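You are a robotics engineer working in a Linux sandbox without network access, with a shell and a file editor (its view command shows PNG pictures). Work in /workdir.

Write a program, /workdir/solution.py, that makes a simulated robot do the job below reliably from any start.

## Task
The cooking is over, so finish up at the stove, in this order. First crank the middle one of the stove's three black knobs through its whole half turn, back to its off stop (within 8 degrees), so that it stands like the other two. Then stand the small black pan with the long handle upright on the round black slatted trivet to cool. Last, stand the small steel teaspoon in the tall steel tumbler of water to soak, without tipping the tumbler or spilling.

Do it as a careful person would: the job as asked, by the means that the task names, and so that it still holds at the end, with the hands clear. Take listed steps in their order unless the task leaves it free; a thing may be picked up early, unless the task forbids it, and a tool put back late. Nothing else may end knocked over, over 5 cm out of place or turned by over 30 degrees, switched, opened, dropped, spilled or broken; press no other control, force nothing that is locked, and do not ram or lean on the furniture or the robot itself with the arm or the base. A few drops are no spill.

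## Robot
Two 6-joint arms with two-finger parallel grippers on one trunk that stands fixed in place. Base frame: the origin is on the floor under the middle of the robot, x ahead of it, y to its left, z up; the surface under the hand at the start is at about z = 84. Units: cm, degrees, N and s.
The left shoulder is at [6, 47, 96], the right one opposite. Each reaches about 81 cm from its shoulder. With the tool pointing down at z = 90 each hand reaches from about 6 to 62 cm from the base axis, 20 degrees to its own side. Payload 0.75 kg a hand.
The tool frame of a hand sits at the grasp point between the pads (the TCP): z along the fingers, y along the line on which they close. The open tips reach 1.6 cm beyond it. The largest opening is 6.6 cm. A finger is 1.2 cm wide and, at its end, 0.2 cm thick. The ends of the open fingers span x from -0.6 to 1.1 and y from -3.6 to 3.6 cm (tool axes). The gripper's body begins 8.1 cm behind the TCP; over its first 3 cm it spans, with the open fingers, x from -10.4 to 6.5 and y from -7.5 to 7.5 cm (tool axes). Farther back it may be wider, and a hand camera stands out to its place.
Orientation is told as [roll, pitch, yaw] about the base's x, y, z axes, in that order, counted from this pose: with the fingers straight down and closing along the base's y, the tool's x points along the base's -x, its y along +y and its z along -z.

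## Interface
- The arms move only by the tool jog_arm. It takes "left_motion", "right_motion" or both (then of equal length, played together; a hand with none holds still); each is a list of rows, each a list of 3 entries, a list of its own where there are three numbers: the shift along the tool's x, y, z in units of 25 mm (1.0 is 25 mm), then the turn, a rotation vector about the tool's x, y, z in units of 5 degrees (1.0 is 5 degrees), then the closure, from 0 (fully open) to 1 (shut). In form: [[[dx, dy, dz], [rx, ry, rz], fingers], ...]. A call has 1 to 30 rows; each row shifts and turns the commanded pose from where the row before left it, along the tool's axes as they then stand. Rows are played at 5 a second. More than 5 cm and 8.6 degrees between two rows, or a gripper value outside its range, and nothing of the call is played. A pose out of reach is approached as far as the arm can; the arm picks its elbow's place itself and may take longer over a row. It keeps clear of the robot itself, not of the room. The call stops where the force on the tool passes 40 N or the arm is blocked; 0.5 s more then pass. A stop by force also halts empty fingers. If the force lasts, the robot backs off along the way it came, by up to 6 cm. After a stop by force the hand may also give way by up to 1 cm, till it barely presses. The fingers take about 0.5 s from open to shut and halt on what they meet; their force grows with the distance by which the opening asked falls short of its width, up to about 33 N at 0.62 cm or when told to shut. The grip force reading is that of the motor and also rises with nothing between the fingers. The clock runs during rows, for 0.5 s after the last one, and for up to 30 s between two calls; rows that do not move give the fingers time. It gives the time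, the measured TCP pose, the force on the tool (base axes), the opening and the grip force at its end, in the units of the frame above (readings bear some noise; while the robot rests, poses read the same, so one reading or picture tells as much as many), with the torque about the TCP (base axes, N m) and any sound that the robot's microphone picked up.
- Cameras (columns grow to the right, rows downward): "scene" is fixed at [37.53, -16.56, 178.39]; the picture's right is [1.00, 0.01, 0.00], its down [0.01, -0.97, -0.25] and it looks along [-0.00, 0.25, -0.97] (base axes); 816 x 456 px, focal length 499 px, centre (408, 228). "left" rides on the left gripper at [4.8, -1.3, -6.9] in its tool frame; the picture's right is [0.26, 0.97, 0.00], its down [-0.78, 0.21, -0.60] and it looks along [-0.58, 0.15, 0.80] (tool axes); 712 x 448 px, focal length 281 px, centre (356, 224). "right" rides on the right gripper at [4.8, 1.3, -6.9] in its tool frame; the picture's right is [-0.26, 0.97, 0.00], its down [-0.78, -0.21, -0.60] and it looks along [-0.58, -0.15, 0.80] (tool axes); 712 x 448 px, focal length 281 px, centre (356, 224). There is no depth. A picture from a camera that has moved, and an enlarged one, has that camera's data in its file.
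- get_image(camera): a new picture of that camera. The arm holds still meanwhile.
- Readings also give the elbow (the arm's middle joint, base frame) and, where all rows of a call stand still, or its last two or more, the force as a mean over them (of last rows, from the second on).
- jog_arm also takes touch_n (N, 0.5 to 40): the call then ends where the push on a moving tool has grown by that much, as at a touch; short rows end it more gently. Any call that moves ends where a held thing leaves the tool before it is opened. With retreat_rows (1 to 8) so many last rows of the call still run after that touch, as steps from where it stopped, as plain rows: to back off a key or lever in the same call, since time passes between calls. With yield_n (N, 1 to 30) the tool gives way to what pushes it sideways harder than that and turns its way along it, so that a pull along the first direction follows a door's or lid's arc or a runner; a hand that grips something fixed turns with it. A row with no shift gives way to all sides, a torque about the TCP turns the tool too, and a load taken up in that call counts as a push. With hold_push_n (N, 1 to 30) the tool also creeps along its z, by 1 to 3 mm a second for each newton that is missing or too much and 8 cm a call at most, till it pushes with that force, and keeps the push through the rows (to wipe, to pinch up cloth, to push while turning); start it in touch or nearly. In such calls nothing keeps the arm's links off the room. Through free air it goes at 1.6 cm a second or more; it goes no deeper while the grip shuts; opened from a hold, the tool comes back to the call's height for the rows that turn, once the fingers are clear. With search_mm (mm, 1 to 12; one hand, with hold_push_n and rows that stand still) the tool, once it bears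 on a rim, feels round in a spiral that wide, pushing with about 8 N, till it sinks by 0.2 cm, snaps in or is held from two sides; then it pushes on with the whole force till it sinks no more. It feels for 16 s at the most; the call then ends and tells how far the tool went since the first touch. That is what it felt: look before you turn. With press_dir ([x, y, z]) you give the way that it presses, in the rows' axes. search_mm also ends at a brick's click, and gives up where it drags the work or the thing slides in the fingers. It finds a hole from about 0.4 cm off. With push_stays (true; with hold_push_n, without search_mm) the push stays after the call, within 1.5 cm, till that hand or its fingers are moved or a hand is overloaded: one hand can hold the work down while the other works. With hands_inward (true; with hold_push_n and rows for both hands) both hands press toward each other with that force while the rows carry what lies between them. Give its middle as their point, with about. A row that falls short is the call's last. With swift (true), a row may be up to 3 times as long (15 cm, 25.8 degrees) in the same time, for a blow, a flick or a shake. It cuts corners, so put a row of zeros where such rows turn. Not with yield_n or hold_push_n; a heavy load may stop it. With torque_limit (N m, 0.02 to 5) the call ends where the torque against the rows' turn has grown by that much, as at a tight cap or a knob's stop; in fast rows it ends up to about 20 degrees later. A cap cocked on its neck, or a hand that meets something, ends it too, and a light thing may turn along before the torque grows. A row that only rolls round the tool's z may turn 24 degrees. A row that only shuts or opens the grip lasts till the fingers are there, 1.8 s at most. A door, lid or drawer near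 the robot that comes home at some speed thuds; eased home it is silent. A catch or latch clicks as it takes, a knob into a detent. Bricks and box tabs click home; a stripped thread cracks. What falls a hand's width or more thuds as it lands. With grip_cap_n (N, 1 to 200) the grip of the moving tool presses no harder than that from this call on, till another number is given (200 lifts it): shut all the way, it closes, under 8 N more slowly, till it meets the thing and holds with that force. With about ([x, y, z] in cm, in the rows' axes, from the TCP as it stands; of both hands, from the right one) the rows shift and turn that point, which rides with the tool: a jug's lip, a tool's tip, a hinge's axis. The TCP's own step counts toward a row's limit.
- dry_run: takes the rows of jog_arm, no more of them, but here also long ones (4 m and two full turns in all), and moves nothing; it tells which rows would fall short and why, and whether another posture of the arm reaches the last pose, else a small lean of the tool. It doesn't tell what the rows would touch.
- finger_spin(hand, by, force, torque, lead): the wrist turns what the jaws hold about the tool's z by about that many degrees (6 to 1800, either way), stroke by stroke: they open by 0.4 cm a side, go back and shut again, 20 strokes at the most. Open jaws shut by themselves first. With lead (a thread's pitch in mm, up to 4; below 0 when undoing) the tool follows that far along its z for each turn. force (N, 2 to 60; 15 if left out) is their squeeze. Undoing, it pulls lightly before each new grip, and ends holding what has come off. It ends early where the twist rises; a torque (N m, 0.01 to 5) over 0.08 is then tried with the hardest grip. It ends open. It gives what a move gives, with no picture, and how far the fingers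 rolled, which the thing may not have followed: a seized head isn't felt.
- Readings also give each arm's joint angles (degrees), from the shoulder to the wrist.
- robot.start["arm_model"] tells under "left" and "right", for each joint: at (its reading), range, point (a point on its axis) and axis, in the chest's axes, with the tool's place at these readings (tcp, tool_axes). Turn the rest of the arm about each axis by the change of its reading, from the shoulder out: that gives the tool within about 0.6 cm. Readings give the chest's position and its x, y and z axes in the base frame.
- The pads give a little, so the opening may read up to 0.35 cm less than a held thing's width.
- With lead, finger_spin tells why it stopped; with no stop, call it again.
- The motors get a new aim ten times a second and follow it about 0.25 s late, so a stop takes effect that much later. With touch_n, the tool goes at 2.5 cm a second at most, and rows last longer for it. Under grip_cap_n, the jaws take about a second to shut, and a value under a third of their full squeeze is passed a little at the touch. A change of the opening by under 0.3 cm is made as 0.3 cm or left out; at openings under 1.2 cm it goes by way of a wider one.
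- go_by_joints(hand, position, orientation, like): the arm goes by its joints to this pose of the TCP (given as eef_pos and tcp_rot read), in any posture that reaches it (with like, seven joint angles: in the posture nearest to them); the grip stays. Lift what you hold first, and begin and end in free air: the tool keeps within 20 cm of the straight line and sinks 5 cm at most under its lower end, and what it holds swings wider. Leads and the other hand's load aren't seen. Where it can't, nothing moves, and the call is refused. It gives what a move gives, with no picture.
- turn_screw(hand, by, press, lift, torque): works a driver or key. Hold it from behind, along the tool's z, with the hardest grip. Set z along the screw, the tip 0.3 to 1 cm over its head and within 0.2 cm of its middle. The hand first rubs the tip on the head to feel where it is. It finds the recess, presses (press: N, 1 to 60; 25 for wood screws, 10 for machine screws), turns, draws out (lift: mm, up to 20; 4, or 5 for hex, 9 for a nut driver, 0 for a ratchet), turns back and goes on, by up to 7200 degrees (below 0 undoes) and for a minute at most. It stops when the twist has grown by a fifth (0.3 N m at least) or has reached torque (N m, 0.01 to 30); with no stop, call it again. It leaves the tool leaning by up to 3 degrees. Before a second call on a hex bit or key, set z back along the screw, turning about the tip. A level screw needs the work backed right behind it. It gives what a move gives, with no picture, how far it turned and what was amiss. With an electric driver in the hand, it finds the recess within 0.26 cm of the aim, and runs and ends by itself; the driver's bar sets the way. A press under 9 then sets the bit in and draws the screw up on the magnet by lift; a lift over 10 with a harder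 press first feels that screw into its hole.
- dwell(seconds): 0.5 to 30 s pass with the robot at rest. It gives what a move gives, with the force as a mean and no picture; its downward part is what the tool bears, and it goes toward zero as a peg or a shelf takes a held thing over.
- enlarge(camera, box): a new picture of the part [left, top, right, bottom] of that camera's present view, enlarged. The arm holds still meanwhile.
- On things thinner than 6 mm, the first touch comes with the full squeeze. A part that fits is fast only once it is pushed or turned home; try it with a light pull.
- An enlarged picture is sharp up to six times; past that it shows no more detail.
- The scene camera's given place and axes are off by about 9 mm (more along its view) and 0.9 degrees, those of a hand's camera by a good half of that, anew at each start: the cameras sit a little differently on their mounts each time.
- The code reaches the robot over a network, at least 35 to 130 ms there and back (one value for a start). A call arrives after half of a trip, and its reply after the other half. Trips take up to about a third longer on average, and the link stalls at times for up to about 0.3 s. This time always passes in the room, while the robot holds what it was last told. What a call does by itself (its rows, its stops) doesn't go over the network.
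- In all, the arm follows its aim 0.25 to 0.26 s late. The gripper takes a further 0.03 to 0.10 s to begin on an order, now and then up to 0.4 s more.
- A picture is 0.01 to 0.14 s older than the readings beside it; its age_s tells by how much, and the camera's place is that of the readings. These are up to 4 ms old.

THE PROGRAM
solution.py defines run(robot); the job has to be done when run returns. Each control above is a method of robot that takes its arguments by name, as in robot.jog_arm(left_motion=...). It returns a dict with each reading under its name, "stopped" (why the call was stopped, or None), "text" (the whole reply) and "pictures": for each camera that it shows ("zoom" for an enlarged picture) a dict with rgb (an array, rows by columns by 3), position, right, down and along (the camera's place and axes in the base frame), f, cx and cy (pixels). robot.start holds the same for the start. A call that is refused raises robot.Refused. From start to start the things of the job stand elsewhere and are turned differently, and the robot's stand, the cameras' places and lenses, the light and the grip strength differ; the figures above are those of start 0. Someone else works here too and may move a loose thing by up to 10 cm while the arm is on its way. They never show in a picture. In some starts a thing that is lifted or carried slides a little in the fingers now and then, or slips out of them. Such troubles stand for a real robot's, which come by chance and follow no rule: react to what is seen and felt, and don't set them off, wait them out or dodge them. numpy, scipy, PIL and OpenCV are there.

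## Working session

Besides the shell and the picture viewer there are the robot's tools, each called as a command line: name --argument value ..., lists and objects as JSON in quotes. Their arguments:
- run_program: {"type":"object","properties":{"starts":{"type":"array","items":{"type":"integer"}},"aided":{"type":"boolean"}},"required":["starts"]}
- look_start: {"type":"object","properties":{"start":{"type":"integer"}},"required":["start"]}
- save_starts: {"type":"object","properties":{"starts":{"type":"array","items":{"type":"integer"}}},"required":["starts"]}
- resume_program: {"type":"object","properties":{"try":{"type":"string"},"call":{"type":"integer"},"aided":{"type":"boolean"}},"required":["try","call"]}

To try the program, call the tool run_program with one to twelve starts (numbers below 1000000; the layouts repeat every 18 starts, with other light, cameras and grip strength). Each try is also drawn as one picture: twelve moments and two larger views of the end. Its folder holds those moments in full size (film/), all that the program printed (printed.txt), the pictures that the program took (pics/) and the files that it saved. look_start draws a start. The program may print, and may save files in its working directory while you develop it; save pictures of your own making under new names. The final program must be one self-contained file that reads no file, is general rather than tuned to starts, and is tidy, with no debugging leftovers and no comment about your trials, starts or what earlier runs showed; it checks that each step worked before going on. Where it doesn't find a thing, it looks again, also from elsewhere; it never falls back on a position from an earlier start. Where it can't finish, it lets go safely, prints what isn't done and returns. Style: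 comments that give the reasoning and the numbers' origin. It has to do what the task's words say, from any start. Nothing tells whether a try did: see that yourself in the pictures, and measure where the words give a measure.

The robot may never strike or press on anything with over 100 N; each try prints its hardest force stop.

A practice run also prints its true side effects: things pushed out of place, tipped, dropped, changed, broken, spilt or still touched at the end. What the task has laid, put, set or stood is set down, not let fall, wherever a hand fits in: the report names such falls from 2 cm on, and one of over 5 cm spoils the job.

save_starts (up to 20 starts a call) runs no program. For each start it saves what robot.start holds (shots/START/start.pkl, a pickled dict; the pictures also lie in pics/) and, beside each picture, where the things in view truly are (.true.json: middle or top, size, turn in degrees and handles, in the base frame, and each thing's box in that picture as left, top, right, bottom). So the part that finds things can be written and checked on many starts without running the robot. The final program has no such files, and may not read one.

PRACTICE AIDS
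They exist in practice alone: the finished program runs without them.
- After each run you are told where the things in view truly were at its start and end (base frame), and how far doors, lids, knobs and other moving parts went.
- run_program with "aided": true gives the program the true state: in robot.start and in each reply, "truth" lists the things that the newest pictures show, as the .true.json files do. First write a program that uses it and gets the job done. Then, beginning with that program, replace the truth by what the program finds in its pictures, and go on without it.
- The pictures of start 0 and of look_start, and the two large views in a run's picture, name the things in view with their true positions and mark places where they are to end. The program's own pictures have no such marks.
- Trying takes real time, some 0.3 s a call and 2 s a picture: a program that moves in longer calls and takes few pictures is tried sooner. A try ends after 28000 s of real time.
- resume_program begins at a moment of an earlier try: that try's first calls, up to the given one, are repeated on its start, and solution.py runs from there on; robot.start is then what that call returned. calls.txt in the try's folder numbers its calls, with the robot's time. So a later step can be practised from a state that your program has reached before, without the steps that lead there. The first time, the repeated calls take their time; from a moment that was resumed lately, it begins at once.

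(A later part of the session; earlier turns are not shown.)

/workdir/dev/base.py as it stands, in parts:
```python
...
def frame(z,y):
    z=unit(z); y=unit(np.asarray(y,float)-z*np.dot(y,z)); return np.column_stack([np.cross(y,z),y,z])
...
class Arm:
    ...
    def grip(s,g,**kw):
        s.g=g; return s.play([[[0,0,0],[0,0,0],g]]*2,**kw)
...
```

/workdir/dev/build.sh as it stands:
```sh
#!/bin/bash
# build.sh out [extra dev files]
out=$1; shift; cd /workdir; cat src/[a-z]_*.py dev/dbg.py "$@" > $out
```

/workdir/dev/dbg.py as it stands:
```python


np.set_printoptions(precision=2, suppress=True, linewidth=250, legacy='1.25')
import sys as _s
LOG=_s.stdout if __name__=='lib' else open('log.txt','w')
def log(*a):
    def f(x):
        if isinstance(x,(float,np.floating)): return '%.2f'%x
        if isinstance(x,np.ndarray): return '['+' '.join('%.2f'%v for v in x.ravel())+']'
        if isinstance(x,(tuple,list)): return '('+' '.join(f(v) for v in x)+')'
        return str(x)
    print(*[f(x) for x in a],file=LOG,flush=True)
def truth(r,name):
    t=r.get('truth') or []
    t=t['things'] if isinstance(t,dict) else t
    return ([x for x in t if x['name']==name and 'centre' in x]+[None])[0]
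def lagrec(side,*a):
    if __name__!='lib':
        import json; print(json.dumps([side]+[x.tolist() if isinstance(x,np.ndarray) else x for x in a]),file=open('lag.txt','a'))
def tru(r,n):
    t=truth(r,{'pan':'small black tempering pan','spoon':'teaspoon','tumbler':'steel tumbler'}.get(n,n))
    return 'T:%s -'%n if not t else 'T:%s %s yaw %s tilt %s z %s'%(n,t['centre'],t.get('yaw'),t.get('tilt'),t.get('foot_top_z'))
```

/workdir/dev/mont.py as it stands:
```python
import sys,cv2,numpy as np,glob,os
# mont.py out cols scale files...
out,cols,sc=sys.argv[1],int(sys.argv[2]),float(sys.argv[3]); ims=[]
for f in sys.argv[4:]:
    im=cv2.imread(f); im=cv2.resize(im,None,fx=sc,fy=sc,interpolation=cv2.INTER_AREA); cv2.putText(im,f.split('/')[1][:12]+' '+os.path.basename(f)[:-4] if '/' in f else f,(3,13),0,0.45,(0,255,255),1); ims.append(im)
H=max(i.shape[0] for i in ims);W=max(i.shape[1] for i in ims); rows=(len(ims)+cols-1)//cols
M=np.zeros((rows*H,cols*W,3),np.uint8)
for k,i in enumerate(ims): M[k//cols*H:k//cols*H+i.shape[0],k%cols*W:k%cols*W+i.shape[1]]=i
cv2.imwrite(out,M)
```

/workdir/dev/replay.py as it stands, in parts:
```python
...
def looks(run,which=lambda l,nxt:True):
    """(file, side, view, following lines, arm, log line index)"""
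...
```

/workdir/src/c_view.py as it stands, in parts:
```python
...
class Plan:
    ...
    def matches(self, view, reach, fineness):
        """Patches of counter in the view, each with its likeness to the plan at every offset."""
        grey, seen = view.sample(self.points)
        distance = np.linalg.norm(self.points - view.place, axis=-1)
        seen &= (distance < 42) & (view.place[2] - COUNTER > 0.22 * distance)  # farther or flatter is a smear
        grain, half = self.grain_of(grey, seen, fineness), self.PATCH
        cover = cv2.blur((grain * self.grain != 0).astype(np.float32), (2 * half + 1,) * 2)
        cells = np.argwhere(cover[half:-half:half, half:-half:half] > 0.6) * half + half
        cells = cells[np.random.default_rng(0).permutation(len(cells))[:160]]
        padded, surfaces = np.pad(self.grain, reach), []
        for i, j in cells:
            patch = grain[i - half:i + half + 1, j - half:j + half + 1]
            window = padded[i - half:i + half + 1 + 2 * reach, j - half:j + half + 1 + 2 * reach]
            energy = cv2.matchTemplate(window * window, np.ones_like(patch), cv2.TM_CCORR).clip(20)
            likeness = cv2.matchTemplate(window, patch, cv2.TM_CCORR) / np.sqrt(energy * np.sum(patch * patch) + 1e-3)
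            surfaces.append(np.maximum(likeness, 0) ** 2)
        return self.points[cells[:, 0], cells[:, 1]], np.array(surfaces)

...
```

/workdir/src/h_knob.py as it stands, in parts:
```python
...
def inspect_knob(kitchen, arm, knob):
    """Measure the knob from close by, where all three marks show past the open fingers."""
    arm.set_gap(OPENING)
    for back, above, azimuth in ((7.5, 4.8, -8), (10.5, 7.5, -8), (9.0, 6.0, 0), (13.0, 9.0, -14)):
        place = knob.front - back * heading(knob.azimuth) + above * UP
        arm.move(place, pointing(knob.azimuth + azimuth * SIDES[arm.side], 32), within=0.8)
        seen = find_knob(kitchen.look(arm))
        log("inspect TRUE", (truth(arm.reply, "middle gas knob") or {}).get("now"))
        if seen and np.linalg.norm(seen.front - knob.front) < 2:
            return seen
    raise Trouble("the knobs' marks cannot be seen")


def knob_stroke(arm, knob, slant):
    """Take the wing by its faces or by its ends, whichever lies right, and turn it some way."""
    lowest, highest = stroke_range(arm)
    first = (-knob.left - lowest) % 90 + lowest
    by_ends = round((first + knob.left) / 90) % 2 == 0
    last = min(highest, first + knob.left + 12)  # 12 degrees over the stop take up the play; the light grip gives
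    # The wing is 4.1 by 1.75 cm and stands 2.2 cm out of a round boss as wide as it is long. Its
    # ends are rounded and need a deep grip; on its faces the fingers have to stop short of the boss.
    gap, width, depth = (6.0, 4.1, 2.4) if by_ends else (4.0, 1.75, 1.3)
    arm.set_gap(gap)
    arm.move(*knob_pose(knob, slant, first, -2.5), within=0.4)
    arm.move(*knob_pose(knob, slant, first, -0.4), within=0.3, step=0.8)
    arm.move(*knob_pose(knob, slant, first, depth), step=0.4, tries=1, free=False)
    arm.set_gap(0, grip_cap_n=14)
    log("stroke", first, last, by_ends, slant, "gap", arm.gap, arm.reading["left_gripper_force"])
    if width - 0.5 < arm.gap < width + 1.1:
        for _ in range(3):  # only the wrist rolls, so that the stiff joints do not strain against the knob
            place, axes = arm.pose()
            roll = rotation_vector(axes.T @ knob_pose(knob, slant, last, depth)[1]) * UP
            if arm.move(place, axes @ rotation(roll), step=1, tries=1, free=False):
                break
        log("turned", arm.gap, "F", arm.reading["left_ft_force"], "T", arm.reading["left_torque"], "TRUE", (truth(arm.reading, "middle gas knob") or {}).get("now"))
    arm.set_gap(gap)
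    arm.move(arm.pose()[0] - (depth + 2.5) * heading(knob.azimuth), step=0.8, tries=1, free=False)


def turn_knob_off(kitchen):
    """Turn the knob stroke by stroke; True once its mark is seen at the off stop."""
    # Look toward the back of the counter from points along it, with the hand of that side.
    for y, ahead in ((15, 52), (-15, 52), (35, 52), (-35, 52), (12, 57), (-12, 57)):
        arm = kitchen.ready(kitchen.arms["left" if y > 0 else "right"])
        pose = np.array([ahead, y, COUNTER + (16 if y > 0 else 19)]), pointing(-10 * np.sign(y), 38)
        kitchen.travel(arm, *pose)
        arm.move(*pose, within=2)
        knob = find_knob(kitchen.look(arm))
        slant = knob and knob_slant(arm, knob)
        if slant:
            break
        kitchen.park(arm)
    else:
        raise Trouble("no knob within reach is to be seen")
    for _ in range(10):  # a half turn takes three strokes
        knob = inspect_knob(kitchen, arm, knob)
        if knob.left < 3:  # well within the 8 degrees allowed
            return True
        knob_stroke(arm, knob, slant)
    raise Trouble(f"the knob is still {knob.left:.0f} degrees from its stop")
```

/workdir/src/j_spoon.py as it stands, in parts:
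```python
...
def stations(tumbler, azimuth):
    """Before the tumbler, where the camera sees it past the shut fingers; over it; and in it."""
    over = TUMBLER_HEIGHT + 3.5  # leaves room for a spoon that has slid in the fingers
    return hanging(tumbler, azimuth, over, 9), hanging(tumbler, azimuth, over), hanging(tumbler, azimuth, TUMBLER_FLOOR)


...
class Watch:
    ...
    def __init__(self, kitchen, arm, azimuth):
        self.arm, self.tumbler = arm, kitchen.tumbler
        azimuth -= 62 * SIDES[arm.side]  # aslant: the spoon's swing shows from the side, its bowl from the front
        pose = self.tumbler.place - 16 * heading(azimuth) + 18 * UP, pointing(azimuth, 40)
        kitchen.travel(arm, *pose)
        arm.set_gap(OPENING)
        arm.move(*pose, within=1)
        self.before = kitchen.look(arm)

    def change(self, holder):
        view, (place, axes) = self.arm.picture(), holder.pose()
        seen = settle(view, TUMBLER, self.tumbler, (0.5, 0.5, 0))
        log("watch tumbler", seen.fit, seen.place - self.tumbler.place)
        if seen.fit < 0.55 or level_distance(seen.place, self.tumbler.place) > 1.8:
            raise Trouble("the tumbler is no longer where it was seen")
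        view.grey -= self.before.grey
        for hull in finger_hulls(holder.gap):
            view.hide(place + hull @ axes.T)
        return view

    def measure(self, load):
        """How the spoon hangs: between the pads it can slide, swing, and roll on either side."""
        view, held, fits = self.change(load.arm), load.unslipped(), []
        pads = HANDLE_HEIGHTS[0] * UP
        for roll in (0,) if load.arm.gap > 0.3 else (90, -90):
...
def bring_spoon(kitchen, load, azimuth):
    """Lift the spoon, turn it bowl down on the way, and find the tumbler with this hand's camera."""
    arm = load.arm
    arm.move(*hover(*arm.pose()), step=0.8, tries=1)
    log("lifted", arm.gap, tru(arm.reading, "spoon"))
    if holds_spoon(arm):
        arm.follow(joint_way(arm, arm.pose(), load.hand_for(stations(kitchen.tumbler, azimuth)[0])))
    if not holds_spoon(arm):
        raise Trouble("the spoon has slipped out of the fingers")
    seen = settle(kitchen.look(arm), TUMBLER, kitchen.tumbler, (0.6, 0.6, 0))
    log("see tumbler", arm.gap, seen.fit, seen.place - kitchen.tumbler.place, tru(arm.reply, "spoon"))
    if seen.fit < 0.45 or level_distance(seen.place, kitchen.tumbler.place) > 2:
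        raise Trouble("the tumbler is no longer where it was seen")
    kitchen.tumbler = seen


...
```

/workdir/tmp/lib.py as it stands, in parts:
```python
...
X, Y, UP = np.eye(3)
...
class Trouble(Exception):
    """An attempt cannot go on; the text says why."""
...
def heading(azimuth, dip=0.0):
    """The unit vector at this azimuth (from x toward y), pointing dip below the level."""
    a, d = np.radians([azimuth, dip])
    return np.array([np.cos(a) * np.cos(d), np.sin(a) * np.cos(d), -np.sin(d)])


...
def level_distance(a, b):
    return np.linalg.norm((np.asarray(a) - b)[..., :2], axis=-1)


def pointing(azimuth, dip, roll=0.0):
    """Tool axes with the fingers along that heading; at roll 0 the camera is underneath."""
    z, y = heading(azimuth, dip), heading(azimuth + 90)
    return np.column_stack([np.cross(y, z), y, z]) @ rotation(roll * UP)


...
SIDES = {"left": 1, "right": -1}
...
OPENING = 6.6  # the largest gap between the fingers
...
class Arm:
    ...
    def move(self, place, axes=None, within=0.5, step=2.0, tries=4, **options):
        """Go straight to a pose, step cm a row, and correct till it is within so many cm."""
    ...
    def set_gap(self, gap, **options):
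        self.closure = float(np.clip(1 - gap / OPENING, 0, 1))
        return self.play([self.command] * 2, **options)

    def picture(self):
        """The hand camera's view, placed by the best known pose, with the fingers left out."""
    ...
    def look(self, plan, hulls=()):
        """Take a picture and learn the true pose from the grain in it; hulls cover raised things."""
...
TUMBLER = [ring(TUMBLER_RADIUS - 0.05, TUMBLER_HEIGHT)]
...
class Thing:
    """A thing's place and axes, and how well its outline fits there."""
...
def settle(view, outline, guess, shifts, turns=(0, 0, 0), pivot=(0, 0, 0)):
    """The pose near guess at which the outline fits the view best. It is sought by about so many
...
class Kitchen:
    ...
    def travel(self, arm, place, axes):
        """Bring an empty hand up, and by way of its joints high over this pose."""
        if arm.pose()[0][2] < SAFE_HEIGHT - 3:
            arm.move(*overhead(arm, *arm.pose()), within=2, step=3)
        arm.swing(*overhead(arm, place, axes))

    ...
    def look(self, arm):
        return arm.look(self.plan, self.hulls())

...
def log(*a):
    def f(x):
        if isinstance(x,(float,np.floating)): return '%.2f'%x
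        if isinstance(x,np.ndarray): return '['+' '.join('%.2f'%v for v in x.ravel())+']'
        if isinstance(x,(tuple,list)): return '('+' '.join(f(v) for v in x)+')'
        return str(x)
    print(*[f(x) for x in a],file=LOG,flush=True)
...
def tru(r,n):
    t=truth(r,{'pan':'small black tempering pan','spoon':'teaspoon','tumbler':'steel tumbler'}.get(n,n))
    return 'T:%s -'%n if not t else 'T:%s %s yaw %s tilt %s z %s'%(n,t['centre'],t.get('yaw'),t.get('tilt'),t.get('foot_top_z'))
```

View /workdir/tmp/m.png

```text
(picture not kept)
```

```bash
cd /workdir
grep -n "" runs/024_start13/log.txt | sed -n '/^[0-9]*:down/,$p' | grep -v " move \| swing \|^[0-9]*:handle" | cut -c1-200 | head -40
```

```text
170:down 0.62 [0.15 0.15 0.71] (4.60 7.30 2.80) T:spoon [44.4, -12.4, 91.4] yaw -90.0 tilt 91 z [84.3, 98.4] T:tumbler [44.0, -12.0, 89.2] yaw -90.0 tilt 0 z [84.0, 94.4]
173:end T:spoon [46.1, -12.8, 91.2] yaw 178.0 tilt 77 z [84.1, 98.2] T:tumbler [44.0, -12.0, 89.2] yaw -90.0 tilt 0 z [84.0, 94.4]
174:watch tumbler 0.52 [0.00 0.34 0.00]
175:TROUBLE the tumbler is no longer where it was seen
178:find (([34.37 33.02] 0.77) ([35.60 32.64] 0.41))
179:find (([35.44 32.99] 0.44) ([32.84 30.51] 0.26))
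181:find (([41.19 -12.88] 0.73) ([62.98 -1.95] 0.34))
182:find (([57.90 -3.98] 0.46) ([56.75 49.96] 0.44))
183:survey ((pan ([34.74 32.91 85.80] 4.50 0.83)) (trivet ([35.44 32.99 84.00] 0.00 0.44)) (tumbler ([41.19 -12.88 84.00] 0.00 0.73)) (spoon None))
185:left look 292.10 fix ([-0.13 -0.07 0.91] [0.10 0.25 0.34]) shift [-3.10 -0.05 0.81] tilt [0.52 0.88 -0.24] roll 3.38 (160 0.46 106) gap 6.59
186:find (([63.99 12.21] 0.51) ([65.67 28.34] 0.47))
189:right look 299.10 fix ([-0.66 0.20 0.53] [1.06 0.41 1.33]) shift [-3.34 -1.06 1.00] tilt [0.08 1.51 -0.01] roll -2.17 (160 0.61 127) gap 6.59
190:find (([58.58 -21.80] 0.50) ([64.12 -18.23] 0.49))
193:left look 304.70 fix ([0.14 0.08 -0.04] [-0.12 0.25 0.16]) shift [-2.96 0.03 0.77] tilt [0.36 1.13 -0.17] roll 3.28 (160 0.57 110) gap 6.59
194:find (([59.67 37.15] 0.46) ([73.25 23.42] 0.45))
197:right look 310.30 fix ([0.23 -0.19 -0.18] [0.58 -0.03 -0.04]) shift [-3.11 -1.24 0.83] tilt [0.57 1.48 -0.23] roll -2.38 (160 0.32 63) gap 6.59
198:find (([68.55 -26.50] 0.51) ([69.78 -20.32] 0.51))
201:left look 315.90 fix ([0.03 -0.08 -0.58] [0.25 -0.38 0.16]) shift [-2.93 -0.05 0.19] tilt [0.56 0.75 0.16] roll 3.44 (160 0.63 122) gap 6.59
202:find (([53.36 52.61] 0.66) ([57.85 50.32] 0.64))
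204:soak plan [53.36 52.61 84.00] -32.48 2 right 0
205:lay plan 1.43 0.11 left (5 20 0 0) [37.54 8.81 84.00] 60.00 10
208:left look 326.00 fix ([0.14 0.71 -0.29] [-1.00 0.19 -0.69]) shift [-2.79 0.66 -0.11] tilt [-0.48 0.98 -0.36] roll 3.64 (96 0.46 58) gap 6.59
209:see spoon 0.48 [0.78 -1.24 0.02] -31.56 -11.42 T:spoon [46.1, -12.8, 91.2] yaw 178.0 tilt 77 z [84.1, 98.2]
210:TROUBLE the spoon is no longer where it was seen
213:find (([34.38 33.02] 0.78) ([35.55 32.68] 0.41))
214:find (([35.44 32.99] 0.43) ([32.89 29.75] 0.25))
216:find (([41.19 -12.88] 0.73) ([32.43 24.23] 0.36))
217:find (([58.70 -3.98] 0.46) ([64.45 -0.83] 0.45))
218:survey ((pan ([34.74 32.90 85.80] 4.50 0.83)) (trivet ([35.44 32.99 84.00] 0.00 0.43)) (tumbler ([41.19 -12.88 84.00] 0.00 0.73)) (spoon None))
220:left look 338.30 fix ([-0.30 -0.73 0.91] [1.17 -0.10 0.34]) shift [-3.09 -0.07 0.80] tilt [0.58 0.88 -0.25] roll 3.38 (160 0.45 104) gap 6.59
221:find (([66.17 20.74] 0.48) ([63.94 12.24] 0.47))
224:right look 344.20 fix ([-0.25 0.17 0.10] [-0.51 -0.04 0.03]) shift [-3.36 -1.07 0.93] tilt [0.13 1.44 -0.06] roll -2.22 (160 0.64 130) gap 6.59
225:find (([58.56 -21.81] 0.51) ([64.11 -18.27] 0.48))
228:left look 350.10 fix ([0.14 0.12 -0.03] [-0.20 0.29 0.14]) shift [-2.95 0.05 0.77] tilt [0.35 1.17 -0.16] roll 3.33 (160 0.57 111) gap 6.59
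229:find (([59.65 37.07] 0.46) ([61.11 42.00] 0.42))
232:right look 356.10 fix ([0.29 -0.35 0.01] [0.81 0.21 0.07]) shift [-3.07 -1.42 0.94] tilt [0.78 1.65 -0.32] roll -2.60 (160 0.31 65) gap 6.59
233:find (([69.97 -20.36] 0.51) ([68.60 -26.54] 0.50))
236:left look 362.20 fix ([0.05 -0.10 -0.57] [0.24 -0.37 0.23]) shift [-2.90 -0.05 0.20] tilt [0.56 0.80 0.15] roll 3.42 (160 0.63 123) gap 6.59
237:find (([54.61 52.56] 0.74) ([52.83 52.14] 0.65))
239:soak plan [54.61 52.56 84.00] -37.35 2 right 0
```

```bash
cd /workdir && grep -n "stroke\|inspect\|turned\|^knob" runs/024_start1/log.txt | cut -c1-190 | head -60; sed -n '/^stroke/{x;p;x;p};h' runs/024_start1/log.txt | grep move | cut -c1-220 | head -16
```

```text
14:knob 46 3 ((1.86 [71.06 16.22 88.96 -0.74 -0.48 178.84]) (24.21 [71.06 15.80 88.99 3.95 1.35 147.19]))
17:knob 32 121 ((2.42 [71.09 16.27 88.95 -0.67 -0.41 179.86]) (7.41 [71.06 15.62 89.78 3.91 0.24 183.84]))
18:inspect TRUE 180.00
22:stroke 0.14 38 True (-2 33) gap 4.12 12.60
24:turned 4.68 F (-2.60 -3.90 0.00) T (-0.02 -0.61 0.71) TRUE 143.00
28:knob 34 109 ((2.11 [71.09 16.25 88.93 -0.51 -0.42 144.15]) (21.26 [71.30 16.04 89.45 2.97 -2.78 169.08]))
29:inspect TRUE 143.00
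33:stroke -54.15 38 False (-2 33) gap 3.64 12.40
37:knob 39 117 ((2.32 [71.08 16.26 88.94 -0.52 -0.40 144.02]) (16.90 [70.40 17.08 89.95 1.78 -0.00 -4.45]))
38:inspect TRUE 142.90
42:stroke -54.02 38 False (-2 33) gap 3.65 12.70
46:knob 35 234 ((2.03 [71.07 16.28 88.96 -0.47 -0.44 143.91]) (8.64 [71.92 16.13 89.57 4.09 0.29 146.19]))
47:inspect TRUE 142.90
51:stroke -53.91 38 False (-2 33) gap 3.63 12.10
55:knob 35 135 ((2.59 [71.08 16.28 88.97 -0.71 -0.44 143.84]) (12.04 [71.84 16.08 89.60 4.17 0.33 147.65]))
56:inspect TRUE 142.90
60:stroke -53.84 38 False (-2 33) gap 3.63 12.10
64:knob 39 138 ((2.51 [71.07 16.28 88.97 -0.68 -0.47 143.85]) (17.16 [70.87 15.72 89.04 3.43 0.71 119.43]))
65:inspect TRUE 142.80
69:stroke -53.85 38 False (-2 33) gap 3.42 13.60
73:knob 39 180 ((2.05 [71.09 16.28 88.96 -0.72 -0.47 143.38]) (17.03 [70.85 15.23 89.84 6.43 0.79 161.65]))
74:inspect TRUE 142.60
79:stroke -53.38 38 False (-2 33) gap 3.32 13.30
83:knob 39 100 ((2.06 [71.09 16.27 88.95 -0.64 -0.47 143.25]) (13.74 [71.95 15.72 89.57 9.15 1.40 147.72]))
84:inspect TRUE 142.50
88:stroke -53.25 38 False (-2 33) gap 3.44 13.10
92:knob 32 125 ((2.29 [71.09 16.27 88.98 -0.65 -0.49 143.46]) (15.41 [71.22 16.05 89.77 0.44 -0.61 147.49]))
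93:inspect TRUE 142.30
97:stroke -53.46 38 False (-2 33) gap 3.29 13.80
101:knob 31 126 ((2.19 [71.04 16.29 88.95 -0.65 -0.46 143.17]) (10.03 [71.29 16.05 89.70 1.42 -0.26 147.55]))
102:inspect TRUE 142.20
106:stroke -53.17 38 False (-2 33) gap 3.43 14.40
120:knob 52 6 ((2.32 [71.08 16.19 88.96 -0.49 -0.39 143.27]) (32.34 [70.76 16.12 89.47 1.25 2.00 160.26]))
123:knob 33 155 ((2.21 [71.08 16.25 88.95 -0.53 -0.37 142.90]) (17.04 [70.88 15.68 89.02 3.74 0.84 118.86]))
124:inspect TRUE 142.10
128:stroke -52.90 38 False (0 30) gap 3.26 11.60
132:knob 34 120 ((2.23 [71.07 16.24 88.96 -0.45 -0.40 142.96]) (20.56 [71.26 16.02 89.48 3.05 -2.71 167.65]))
133:inspect TRUE 142.00
137:stroke -52.96 38 False (0 30) gap 3.14 13.70
141:knob 37 105 ((2.55 [71.06 16.24 88.97 -0.70 -0.38 142.90]) (20.59 [71.26 16.02 89.49 2.79 -2.69 167.68]))
142:inspect TRUE 142.00
146:stroke -52.90 38 False (0 30) gap 3.12 12.50
150:knob 36 126 ((2.60 [71.10 16.26 88.97 -0.62 -0.39 142.79]) (20.20 [71.14 15.68 89.56 5.48 -2.03 137.32]))
151:inspect TRUE 142.00
155:stroke -52.79 38 False (0 30) gap 2.38 15.40
157:turned 2.21 F (-6.70 1.60 1.00) T (0.03 -0.25 0.49) TRUE 57.80
161:knob 34 111 ((2.57 [71.08 16.29 88.96 -1.01 -0.51 57.59]) (17.41 [70.29 17.64 90.01 -3.24 -1.20 68.28]))
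162:inspect TRUE 57.80
166:stroke -57.59 12.00 True (0 30) gap 4.84 12.60
168:turned 4.35 F (-4.00 2.30 -1.70) T (-0.63 0.05 0.61) TRUE -0.00
172:knob 42 221 ((2.81 [71.07 16.33 88.97 -1.06 -0.53 0.21]) (8.07 [71.93 18.36 89.57 1.03 -0.07 56.75]))
173:inspect TRUE -0.00
left  move [72.15 16.28 89.44] miss [-0.03 0.03 0.03] [-0.04 0.01 -0.06] sag [-0.00 0.01 -0.01 -0.44 -0.18 0.23] F (-3.80 2.40 -1.60)
left  move [71.05 16.28 89.42] miss [0.03 -0.11 0.31] [0.21 -0.06 -0.01] sag [-0.02 0.15 -0.26 0.10 -0.09 -0.44] F (-3.60 3.50 0.60)
left  move [71.04 16.29 89.43] miss [0.04 -0.15 0.21] [0.20 0.03 0.04] sag [-0.03 0.09 -0.16 -0.15 -0.16 -0.07] F (-11.10 7.50 -0.60)
left  move [71.03 16.31 89.45] miss [-0.07 -0.16 0.16] [0.03 0.14 0.14] sag [0.01 0.03 0.03 -0.29 0.00 0.05] F (-15.30 10.00 -0.70)
left  move [71.04 16.31 89.46] miss [-0.04 -0.15 0.19] [0.19 -0.10 -0.19] sag [0.03 0.00 0.01 -0.26 -0.12 0.11] F (3.10 -3.10 0.10)
left  move [71.03 16.30 89.46] miss [-0.03 -0.24 0.25] [0.31 -0.06 0.09] sag [0.09 0.05 -0.06 -0.36 -0.09 0.18] F (-15.70 10.10 -0.80)
left  move [71.05 16.30 89.45] miss [-0.13 -0.26 0.10] [0.03 0.20 -0.04] sag [0.12 -0.18 0.06 0.13 0.08 -0.37] F (-14.30 8.00 -0.90)
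left  move [71.04 16.30 89.44] miss [-0.07 -0.15 0.18] [0.12 0.20 0.08] sag [0.02 -0.18 0.08 -0.14 -0.07 -0.07] F (-6.80 4.70 -0.30)
left  move [71.05 16.30 89.47] miss [-0.11 -0.22 0.07] [-0.01 0.17 -0.13] sag [0.09 -0.10 0.01 0.03 0.01 -0.13] F (-12.40 8.00 -0.90)
left  move [71.00 16.32 89.44] miss [-0.04 -0.06 0.24] [0.04 -0.04 0.30] sag [0.03 -0.06 -0.22 0.12 0.06 -0.41] F (-9.60 5.70 0.10)
left  move [71.00 16.26 89.40] miss [-0.03 -0.12 0.09] [0.00 0.30 0.04] sag [0.02 0.05 -0.08 -0.01 -0.08 -0.16] F (-8.50 5.20 0.90)
left  move [70.98 16.24 89.41] miss [-0.05 -0.11 0.08] [-0.09 0.01 -0.13] sag [-0.00 -0.01 -0.05 -0.37 -0.05 0.04] F (-1.90 -0.30 -2.10)
left  move [70.98 16.25 89.42] miss [-0.02 -0.01 0.18] [0.00 -0.19 0.00] sag [-0.05 -0.04 0.06 -0.29 -0.17 0.04] F (-13.00 8.50 0.60)
left  move [71.01 16.26 89.42] miss [-0.09 0.01 0.07] [-0.04 -0.04 0.11] sag [-0.03 -0.19 0.40 -0.91 -0.15 0.60] F (-6.20 3.10 -1.20)
left  move [72.09 16.27 89.41] miss [-0.19 -0.05 -0.01] [-0.52 -0.04 -0.23] sag [0.05 -0.23 0.24 -0.46 -0.06 0.18] F (-20.10 9.70 0.10)
```

```bash
cd /workdir && for r in runs/0*; do [ -f $r/log.txt ] && grep -q "^stroke" $r/log.txt && echo "$r $(grep "^stroke\|^turned" $r/log.txt | sed 's/ F .*TRUE/ ->/; s/stroke//; s/turned//; s/ [0-9.]*$/&/' | tr '\n' '|' | cut -c1-260)"; done | tail -40
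```

```text
runs/012_start1  0.20 36 True (-2 30) gap 4.06 9.90| 4.47 -> 157.90| 19.84 36 True (-2 30) gap 4.31 9.40| 4.42 -> 145.10| -58.82 36 False (-2 30) gap 2.18 9.50| 2.30 -> 74.20| 25.71 36 False (-2 30) gap 2.16 8.20| 2.25 -> 66.90| -58.17 8.00 True (-2 30) gap 4.72 9.50| 4.07 ->
runs/012_start10  0.11 36 True (-6 28) gap 4.14 6.90| 4.48 -> 149.90| 27.37 36 True (-6 28) gap 4.38 9.80| 4.44 -> 151.00| 25.66 36 True (-6 28) gap 4.22 9.70| 4.31 -> 152.00| 25.42 36 True (-6 28) gap 4.34 7.40| 4.42 -> 150.10| 27.02 36 True (-6 28) gap 4.46 7.00| 4.49 -> 143
runs/012_start12  0.20 36 True (-12 28) gap 4.30 7.20| 4.65 -> 146.50| -59.99 36 False (-12 28) gap 2.15 7.50| 2.40 -> 62.00| -54.27 8.00 True (-12 28) gap 4.50 7.80| 4.65 -> 3.90|
runs/012_start14  0.26 36 True (-12 26) gap 4.42 6.80| 4.95 -> 145.00| -59.02 36 False (-12 26) gap 3.46 5.80| -58.83 36 False (-12 26) gap 2.15 5.50| 2.08 -> 142.30| -50.42 36 False (-12 26) gap 2.05 9.90| 2.24 -> 102.10| -23.83 36 False (-12 26) gap 1.98 7.00| 1.72 -> 106.40
runs/012_start4  0.26 36 True (-10 28) gap 0.00 0.00| 0.18 36 True (-10 28) gap 0.00 0.10| 0.29 36 True (-10 28) gap 2.94 9.60| 0.06 36 True (-10 28) gap 0.00 0.10| 0.25 36 True (-10 28) gap 4.12 6.50| 4.30 -> 177.80| 2.16 36 True (-10 28) gap 2.32 4.70| 0.36 36 True (-10 28)
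runs/012_start5  0.11 36 True (-4 28) gap 2.75 7.10| 0.19 36 True (-4 28) gap 0.00 26.10| -0.04 36 True (-4 28) gap 3.92 8.20| 4.08 -> 179.70| 0.56 36 True (-4 28) gap 4.00 10.20| 4.09 -> 179.70| 0.37 36 True (-4 28) gap 3.01 10.00| 0.18 36 True (-4 28) gap 4.08 10.00| 4.15 -
runs/012_start7  0.17 36 True (-12 30) gap 4.26 9.00| 4.60 -> 155.60| 21.60 36 True (-12 30) gap 4.55 7.30| 4.63 -> 145.30| -59.07 36 False (-12 30) gap 2.18 9.60| 2.42 -> 63.60| -55.70 8.00 True (-12 30) gap 4.55 8.80| 4.68 -> 14.20| -12.75 8.00 True (-12 30) gap 4.19 8.90| 
runs/012_start8  0.24 36 True (-10 26) gap 4.29 9.60| 4.70 -> 148.00| -61.14 36 False (-10 26) gap 2.11 6.20| 2.00 -> 129.20| -45.10 36 False (-10 26) gap 3.32 6.30| -45.48 36 False (-10 26) gap 2.05 7.60| 2.43 -> 90.70| -15.62 36 False (-10 26) gap 2.13 5.70| 2.27 -> 90.30| 
runs/015_start11  0.15 38 True (-4 28) gap 4.17 8.00| 4.55 -> 146.70| -57.03 38 False (-4 28) gap 2.31 7.70| 2.27 -> 60.20| -60.10 12.00 True (-4 28) gap 4.55 8.20| 4.62 -> 8.30| -8.07 12.00 True (-4 28) gap 4.06 8.40| 4.51 -> -0.00|
runs/015_start14  0.17 38 True (-12 26) gap 4.36 9.90| 4.59 -> 141.60| -52.66 38 False (-12 26) gap 2.11 9.60| 2.38 -> 49.40| -48.81 12.00 True (-12 26) gap 4.32 10.10| 4.69 -> -0.00|
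runs/015_start16  0.22 38 True (0 30) gap 4.06 10.40| 4.50 -> 144.00| -54.87 38 False (0 30) gap 2.33 8.20| 2.26 -> 61.40| -60.87 12.00 True (0 30) gap 4.60 9.70| 4.19 -> 30.10| -29.54 12.00 True (0 30) gap 4.37 9.80| 4.41 -> -0.00|
runs/015_start4  0.27 38 True (-14 30) gap 4.30 10.40| 4.60 -> 143.20| -53.56 38 False (-14 30) gap 2.14 8.20| 2.42 -> 60.00| -59.44 12.00 True (-14 30) gap 4.39 8.70| 4.65 -> -0.00|
runs/015_start5  0.21 38 True (-10 30) gap 4.29 8.80| 4.60 -> 143.90| -54.96 38 False (-10 30) gap 2.26 9.70| 2.44 -> 66.80| 23.47 38 False (-10 30) gap 2.34 9.70| 2.50 -> 60.80| -59.83 12.00 True (-10 30) gap 4.46 8.80| 0.00 -> 58.40| -56.94 12.00 True (-10 30) gap 4.49 7.70
runs/015_start8  0.21 38 True (-10 28) gap 4.27 9.40| 4.54 -> 141.80| -52.67 38 False (-10 28) gap 2.16 8.20| 2.35 -> 60.20| -59.99 12.00 True (-10 28) gap 4.43 9.30| 4.72 -> 5.30| -5.52 12.00 True (-10 28) gap 4.24 9.80| 4.67 -> -0.00|
runs/024_start1  0.14 38 True (-2 33) gap 4.12 12.60| 4.68 -> 143.00| -54.15 38 False (-2 33) gap 3.64 12.40| -54.02 38 False (-2 33) gap 3.65 12.70| -53.91 38 False (-2 33) gap 3.63 12.10| -53.84 38 False (-2 33) gap 3.63 12.10| -53.85 38 False (-2 33) gap 3.42 13.60| -53.38
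runs/024_start13  0.06 38 True (0 33) gap 4.05 11.80| 4.67 -> 144.60| -55.66 38 False (0 33) gap 2.43 12.00| 2.16 -> 60.80| -58.97 12.00 True (0 33) gap 4.89 12.40| 4.35 -> 0.70|
runs/024_start3  0.28 38 True (-8 28) gap 4.29 12.60| 4.76 -> 142.50| -53.61 38 False (-8 28) gap 2.22 13.50| 2.26 -> 55.60| -55.13 12.00 True (-8 28) gap 4.68 12.60| 4.60 -> -0.00|
runs/024_start6  0.28 38 True (-8 28) gap 4.28 13.50| 4.64 -> 144.10| -55.25 38 False (-8 28) gap 2.21 13.20| 2.27 -> 58.50| -58.56 12.00 True (-8 28) gap 4.68 12.80| 4.63 -> -0.00|
```

```bash
cd /workdir && python3 - <<'E'
import re
def sub(f,a,b,n=1):
    s=open(f).read(); assert s.count(a)>=1,(f,a); open(f,'w').write(s.replace(a,b,n))
sub('src/c_view.py','(distance < 42)','(distance < 50)')
# knob
sub('src/h_knob.py','def knob_stroke(arm, knob, slant):','def knob_stroke(arm, knob, slant, deeper):')
sub('src/h_knob.py','''    # ends are rounded and need a deep grip; on its faces the fingers have to stop short of the boss.
    gap, width, depth = (6.0, 4.1, 2.4) if by_ends else (4.0, 1.75, 1.3)
''','''    # ends are rounded and need a deep grip. On its faces the slant puts one fingertip 0.8 cm deeper
    # than the middle, and that one has to stay before the boss and within its rim.
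    gap, width, depth = (6.0, 4.1, 2.4 + deeper) if by_ends else (3.4, 1.75, 1.25 + deeper)
''')
sub('src/h_knob.py','''    for _ in range(10):  # a half turn takes three strokes
        knob = inspect_knob(kitchen, arm, knob)
        if knob.left < 3:  # well within the 8 degrees allowed
            return True
        knob_stroke(arm, knob, slant)
''','''    knob, misses = inspect_knob(kitchen, arm, knob), 0
    for _ in range(10):  # a half turn takes three strokes
        if knob.left < 3:  # well within the 8 degrees allowed
            return True
        before = knob.left
        knob_stroke(arm, knob, slant, (0, -0.35, 0.25)[misses % 3])  # a grip that failed is not repeated as it was
        knob = inspect_knob(kitchen, arm, knob)
        misses = misses + 1 if knob.left > before - 4 else 0
''')
# spoon
sub('src/j_spoon.py','''        self.arm, self.tumbler = arm, kitchen.tumbler
        azimuth -= 62 * SIDES[arm.side]  # aslant: the spoon's swing shows from the side, its bowl from the front
        pose = self.tumbler.place - 16 * heading(azimuth) + 18 * UP, pointing(azimuth, 40)
        kitchen.travel(arm, *pose)
        arm.set_gap(OPENING)
        arm.move(*pose, within=1)
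        self.before = kitchen.look(arm)

    def change(self, holder):
        view, (place, axes) = self.arm.picture(), holder.pose()
        seen = settle(view, TUMBLER, self.tumbler, (0.5, 0.5, 0))
        log("watch tumbler", seen.fit, seen.place - self.tumbler.place)
        if seen.fit < 0.55 or level_distance(seen.place, self.tumbler.place) > 1.8:
            raise Trouble("the tumbler is no longer where it was seen")
        view.grey -= self.before.grey
''','''        self.arm, self.tumbler = arm, kitchen.tumbler
        azimuth -= 62 * SIDES[arm.side]  # aslant: the spoon's swing shows from the side, its bowl from the front
        pose = self.tumbler.place - 16 * heading(azimuth) + 18 * UP, pointing(azimuth, 40)
        kitchen.travel(arm, *pose)
        arm.set_gap(OPENING)
        arm.move(*pose, within=1)
        self.before = kitchen.look(arm)
        # Across its line of sight this camera places tumbler and spoon alike; along it, the plan is better.
        across = heading(azimuth + 90)
        kitchen.tumbler = self.tumbler = Thing(self.tumbler.place + across * (across @ self.tumbler_shift(self.before)))

    def tumbler_shift(self, view):
        seen = settle(view, TUMBLER, self.tumbler, (0.5, 0.5, 0))
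        log("watch tumbler" if view is not self.before else "first tumbler", seen.fit, seen.place - self.tumbler.place)
        if seen.fit < 0.42 or level_distance(seen.place, self.tumbler.place) > 1.8:  # clutter gives up to 0.36
            raise Trouble("the tumbler is no longer where it was seen")
        return seen.place - self.tumbler.place

    def change(self, holder):
        view, (place, axes) = self.arm.picture(), holder.pose()
        self.tumbler_shift(view)
        view.grey -= self.before.grey
''')
sub('src/j_spoon.py','''    seen = settle(kitchen.look(arm), TUMBLER, kitchen.tumbler, (0.6, 0.6, 0))
    log("see tumbler", arm.gap, seen.fit, seen.place - kitchen.tumbler.place, tru(arm.reply, "spoon"))
    if seen.fit < 0.45 or level_distance(seen.place, kitchen.tumbler.place) > 2:
        raise Trouble("the tumbler is no longer where it was seen")
    kitchen.tumbler = seen
''','''    kitchen.look(arm)
    log("brought", arm.gap, tru(arm.reply, "spoon"))
''')
sub('src/j_spoon.py','''"""Lift the spoon, turn it bowl down on the way, and find the tumbler with this hand's camera."""''','''"""Lift the spoon, and turn it bowl down on the way to before the tumbler."""''')
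sub('src/j_spoon.py','''"""Before the tumbler, where the camera sees it past the shut fingers; over it; and in it."""''','''"""Before the tumbler, over it, and in it."""''')
E
grep -n "pan plan\|see pan\|gripped\|held pan\|hover\|set down\|opened" runs/024_start13/log.txt | head -16 | cut -c1-230
```

```text
60:pan plan 0 left (-1 0)
64:see pan 0.69 [0.04 0.08 0.00] False T:pan [42.0, 3.2, 87.3] yaw -90.0 tilt 0 z [84.0, 90.7]
67:see pan 0.71 [-0.06 -0.15 0.00] False T:pan [42.0, 3.2, 87.3] yaw -90.0 tilt 0 z [84.0, 90.7]
73:gripped 0.62 0.54 [-0.03 -0.57 0.00] -89.36 T:pan [42.4, 4.6, 87.3] yaw -88.0 tilt 0 z [84.0, 90.7] T:tumbler [44.0, -12.0, 89.2] yaw -90.0 tilt 0 z [84.0, 94.4]
77:held pan 130.10 0.66 [39.14 9.78 84.71] [0.00 2.65 2.09] tilt 2.80 -87.38 gap 0.59 T:pan [42.6, 4.4, 87.7] yaw -86.0 tilt 3 z [83.6, 91.8]
80:held pan 132.70 0.66 [39.03 9.69 87.33] [0.00 2.66 2.07] tilt 0.22 -89.35 gap 0.59 T:pan [42.3, 4.5, 90.6] yaw -88.0 tilt 1 z [87.0, 94.1]
82:held pan 136.20 0.63 [37.12 17.94 87.37] [0.00 3.44 2.29] tilt 0.68 -78.47 gap 0.41 T:pan [41.4, 12.4, 90.2] yaw -77.0 tilt 6 z [85.6, 94.9]
84:held pan 139.50 0.60 [35.18 25.91 87.49] [0.00 3.97 3.19] tilt 0.43 -45.32 gap 0.38 T:pan [42.7, 22.0, 90.3] yaw -43.0 tilt 7 z [85.3, 95.3]
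86:held pan 142.60 0.50 [33.25 33.02 87.46] [-0.00 4.05 3.04] tilt 0.11 0.11 gap 0.38 T:pan [42.5, 33.5, 90.4] yaw 3.0 tilt 7 z [85.4, 95.4]
88:trivet at hover ([0.07 0.00 0.00] 0.50)
91:set down [0.58 -0.60 1.28] T:pan [42.9, 33.2, 91.3] yaw 5.0 tilt 13 z [85.1, 97.4]
92:opened T:pan [43.6, 33.3, 89.1] yaw 5.0 tilt 0 z [85.8, 92.5] T:trivet [38.0, 33.0, 84.9] yaw -90.0 tilt 0 z [84.0, 85.8]
124:spoon gripped 0.62 [0.16 -0.12 0.28] T:spoon [51.3, -1.4, 84.7] yaw -50.0 tilt 17 z [83.6, 85.9]
153:spoon gripped 0.62 [-0.00 0.06 0.34] T:spoon [41.7, 8.9, 84.7] yaw 23.0 tilt 17 z [83.6, 85.9]
```

```bash
cd /workdir && dev/build.sh tmp/lib.py && cat > tmp/tp.py <<'E'
import sys; sys.path[:0]=['dev','tmp']
from replay import *
from PIL import Image
lib.LOG=open('/dev/null','w')
run='runs/'+sys.argv[1]
got=looks(run,lambda l,n:n.startswith('held pan') or n.startswith('gripped'))
ims=[]
for f,h,v,L,A,i in got[:6]:
    ims.append(f)
print(' '.join([ims[0],ims[2],ims[3],ims[5]]))
E
python3 dev/mont.py tmp/m.png 2 1.0 $(python3 tmp/tp.py 024_start13)
```

```text
(no output)
```

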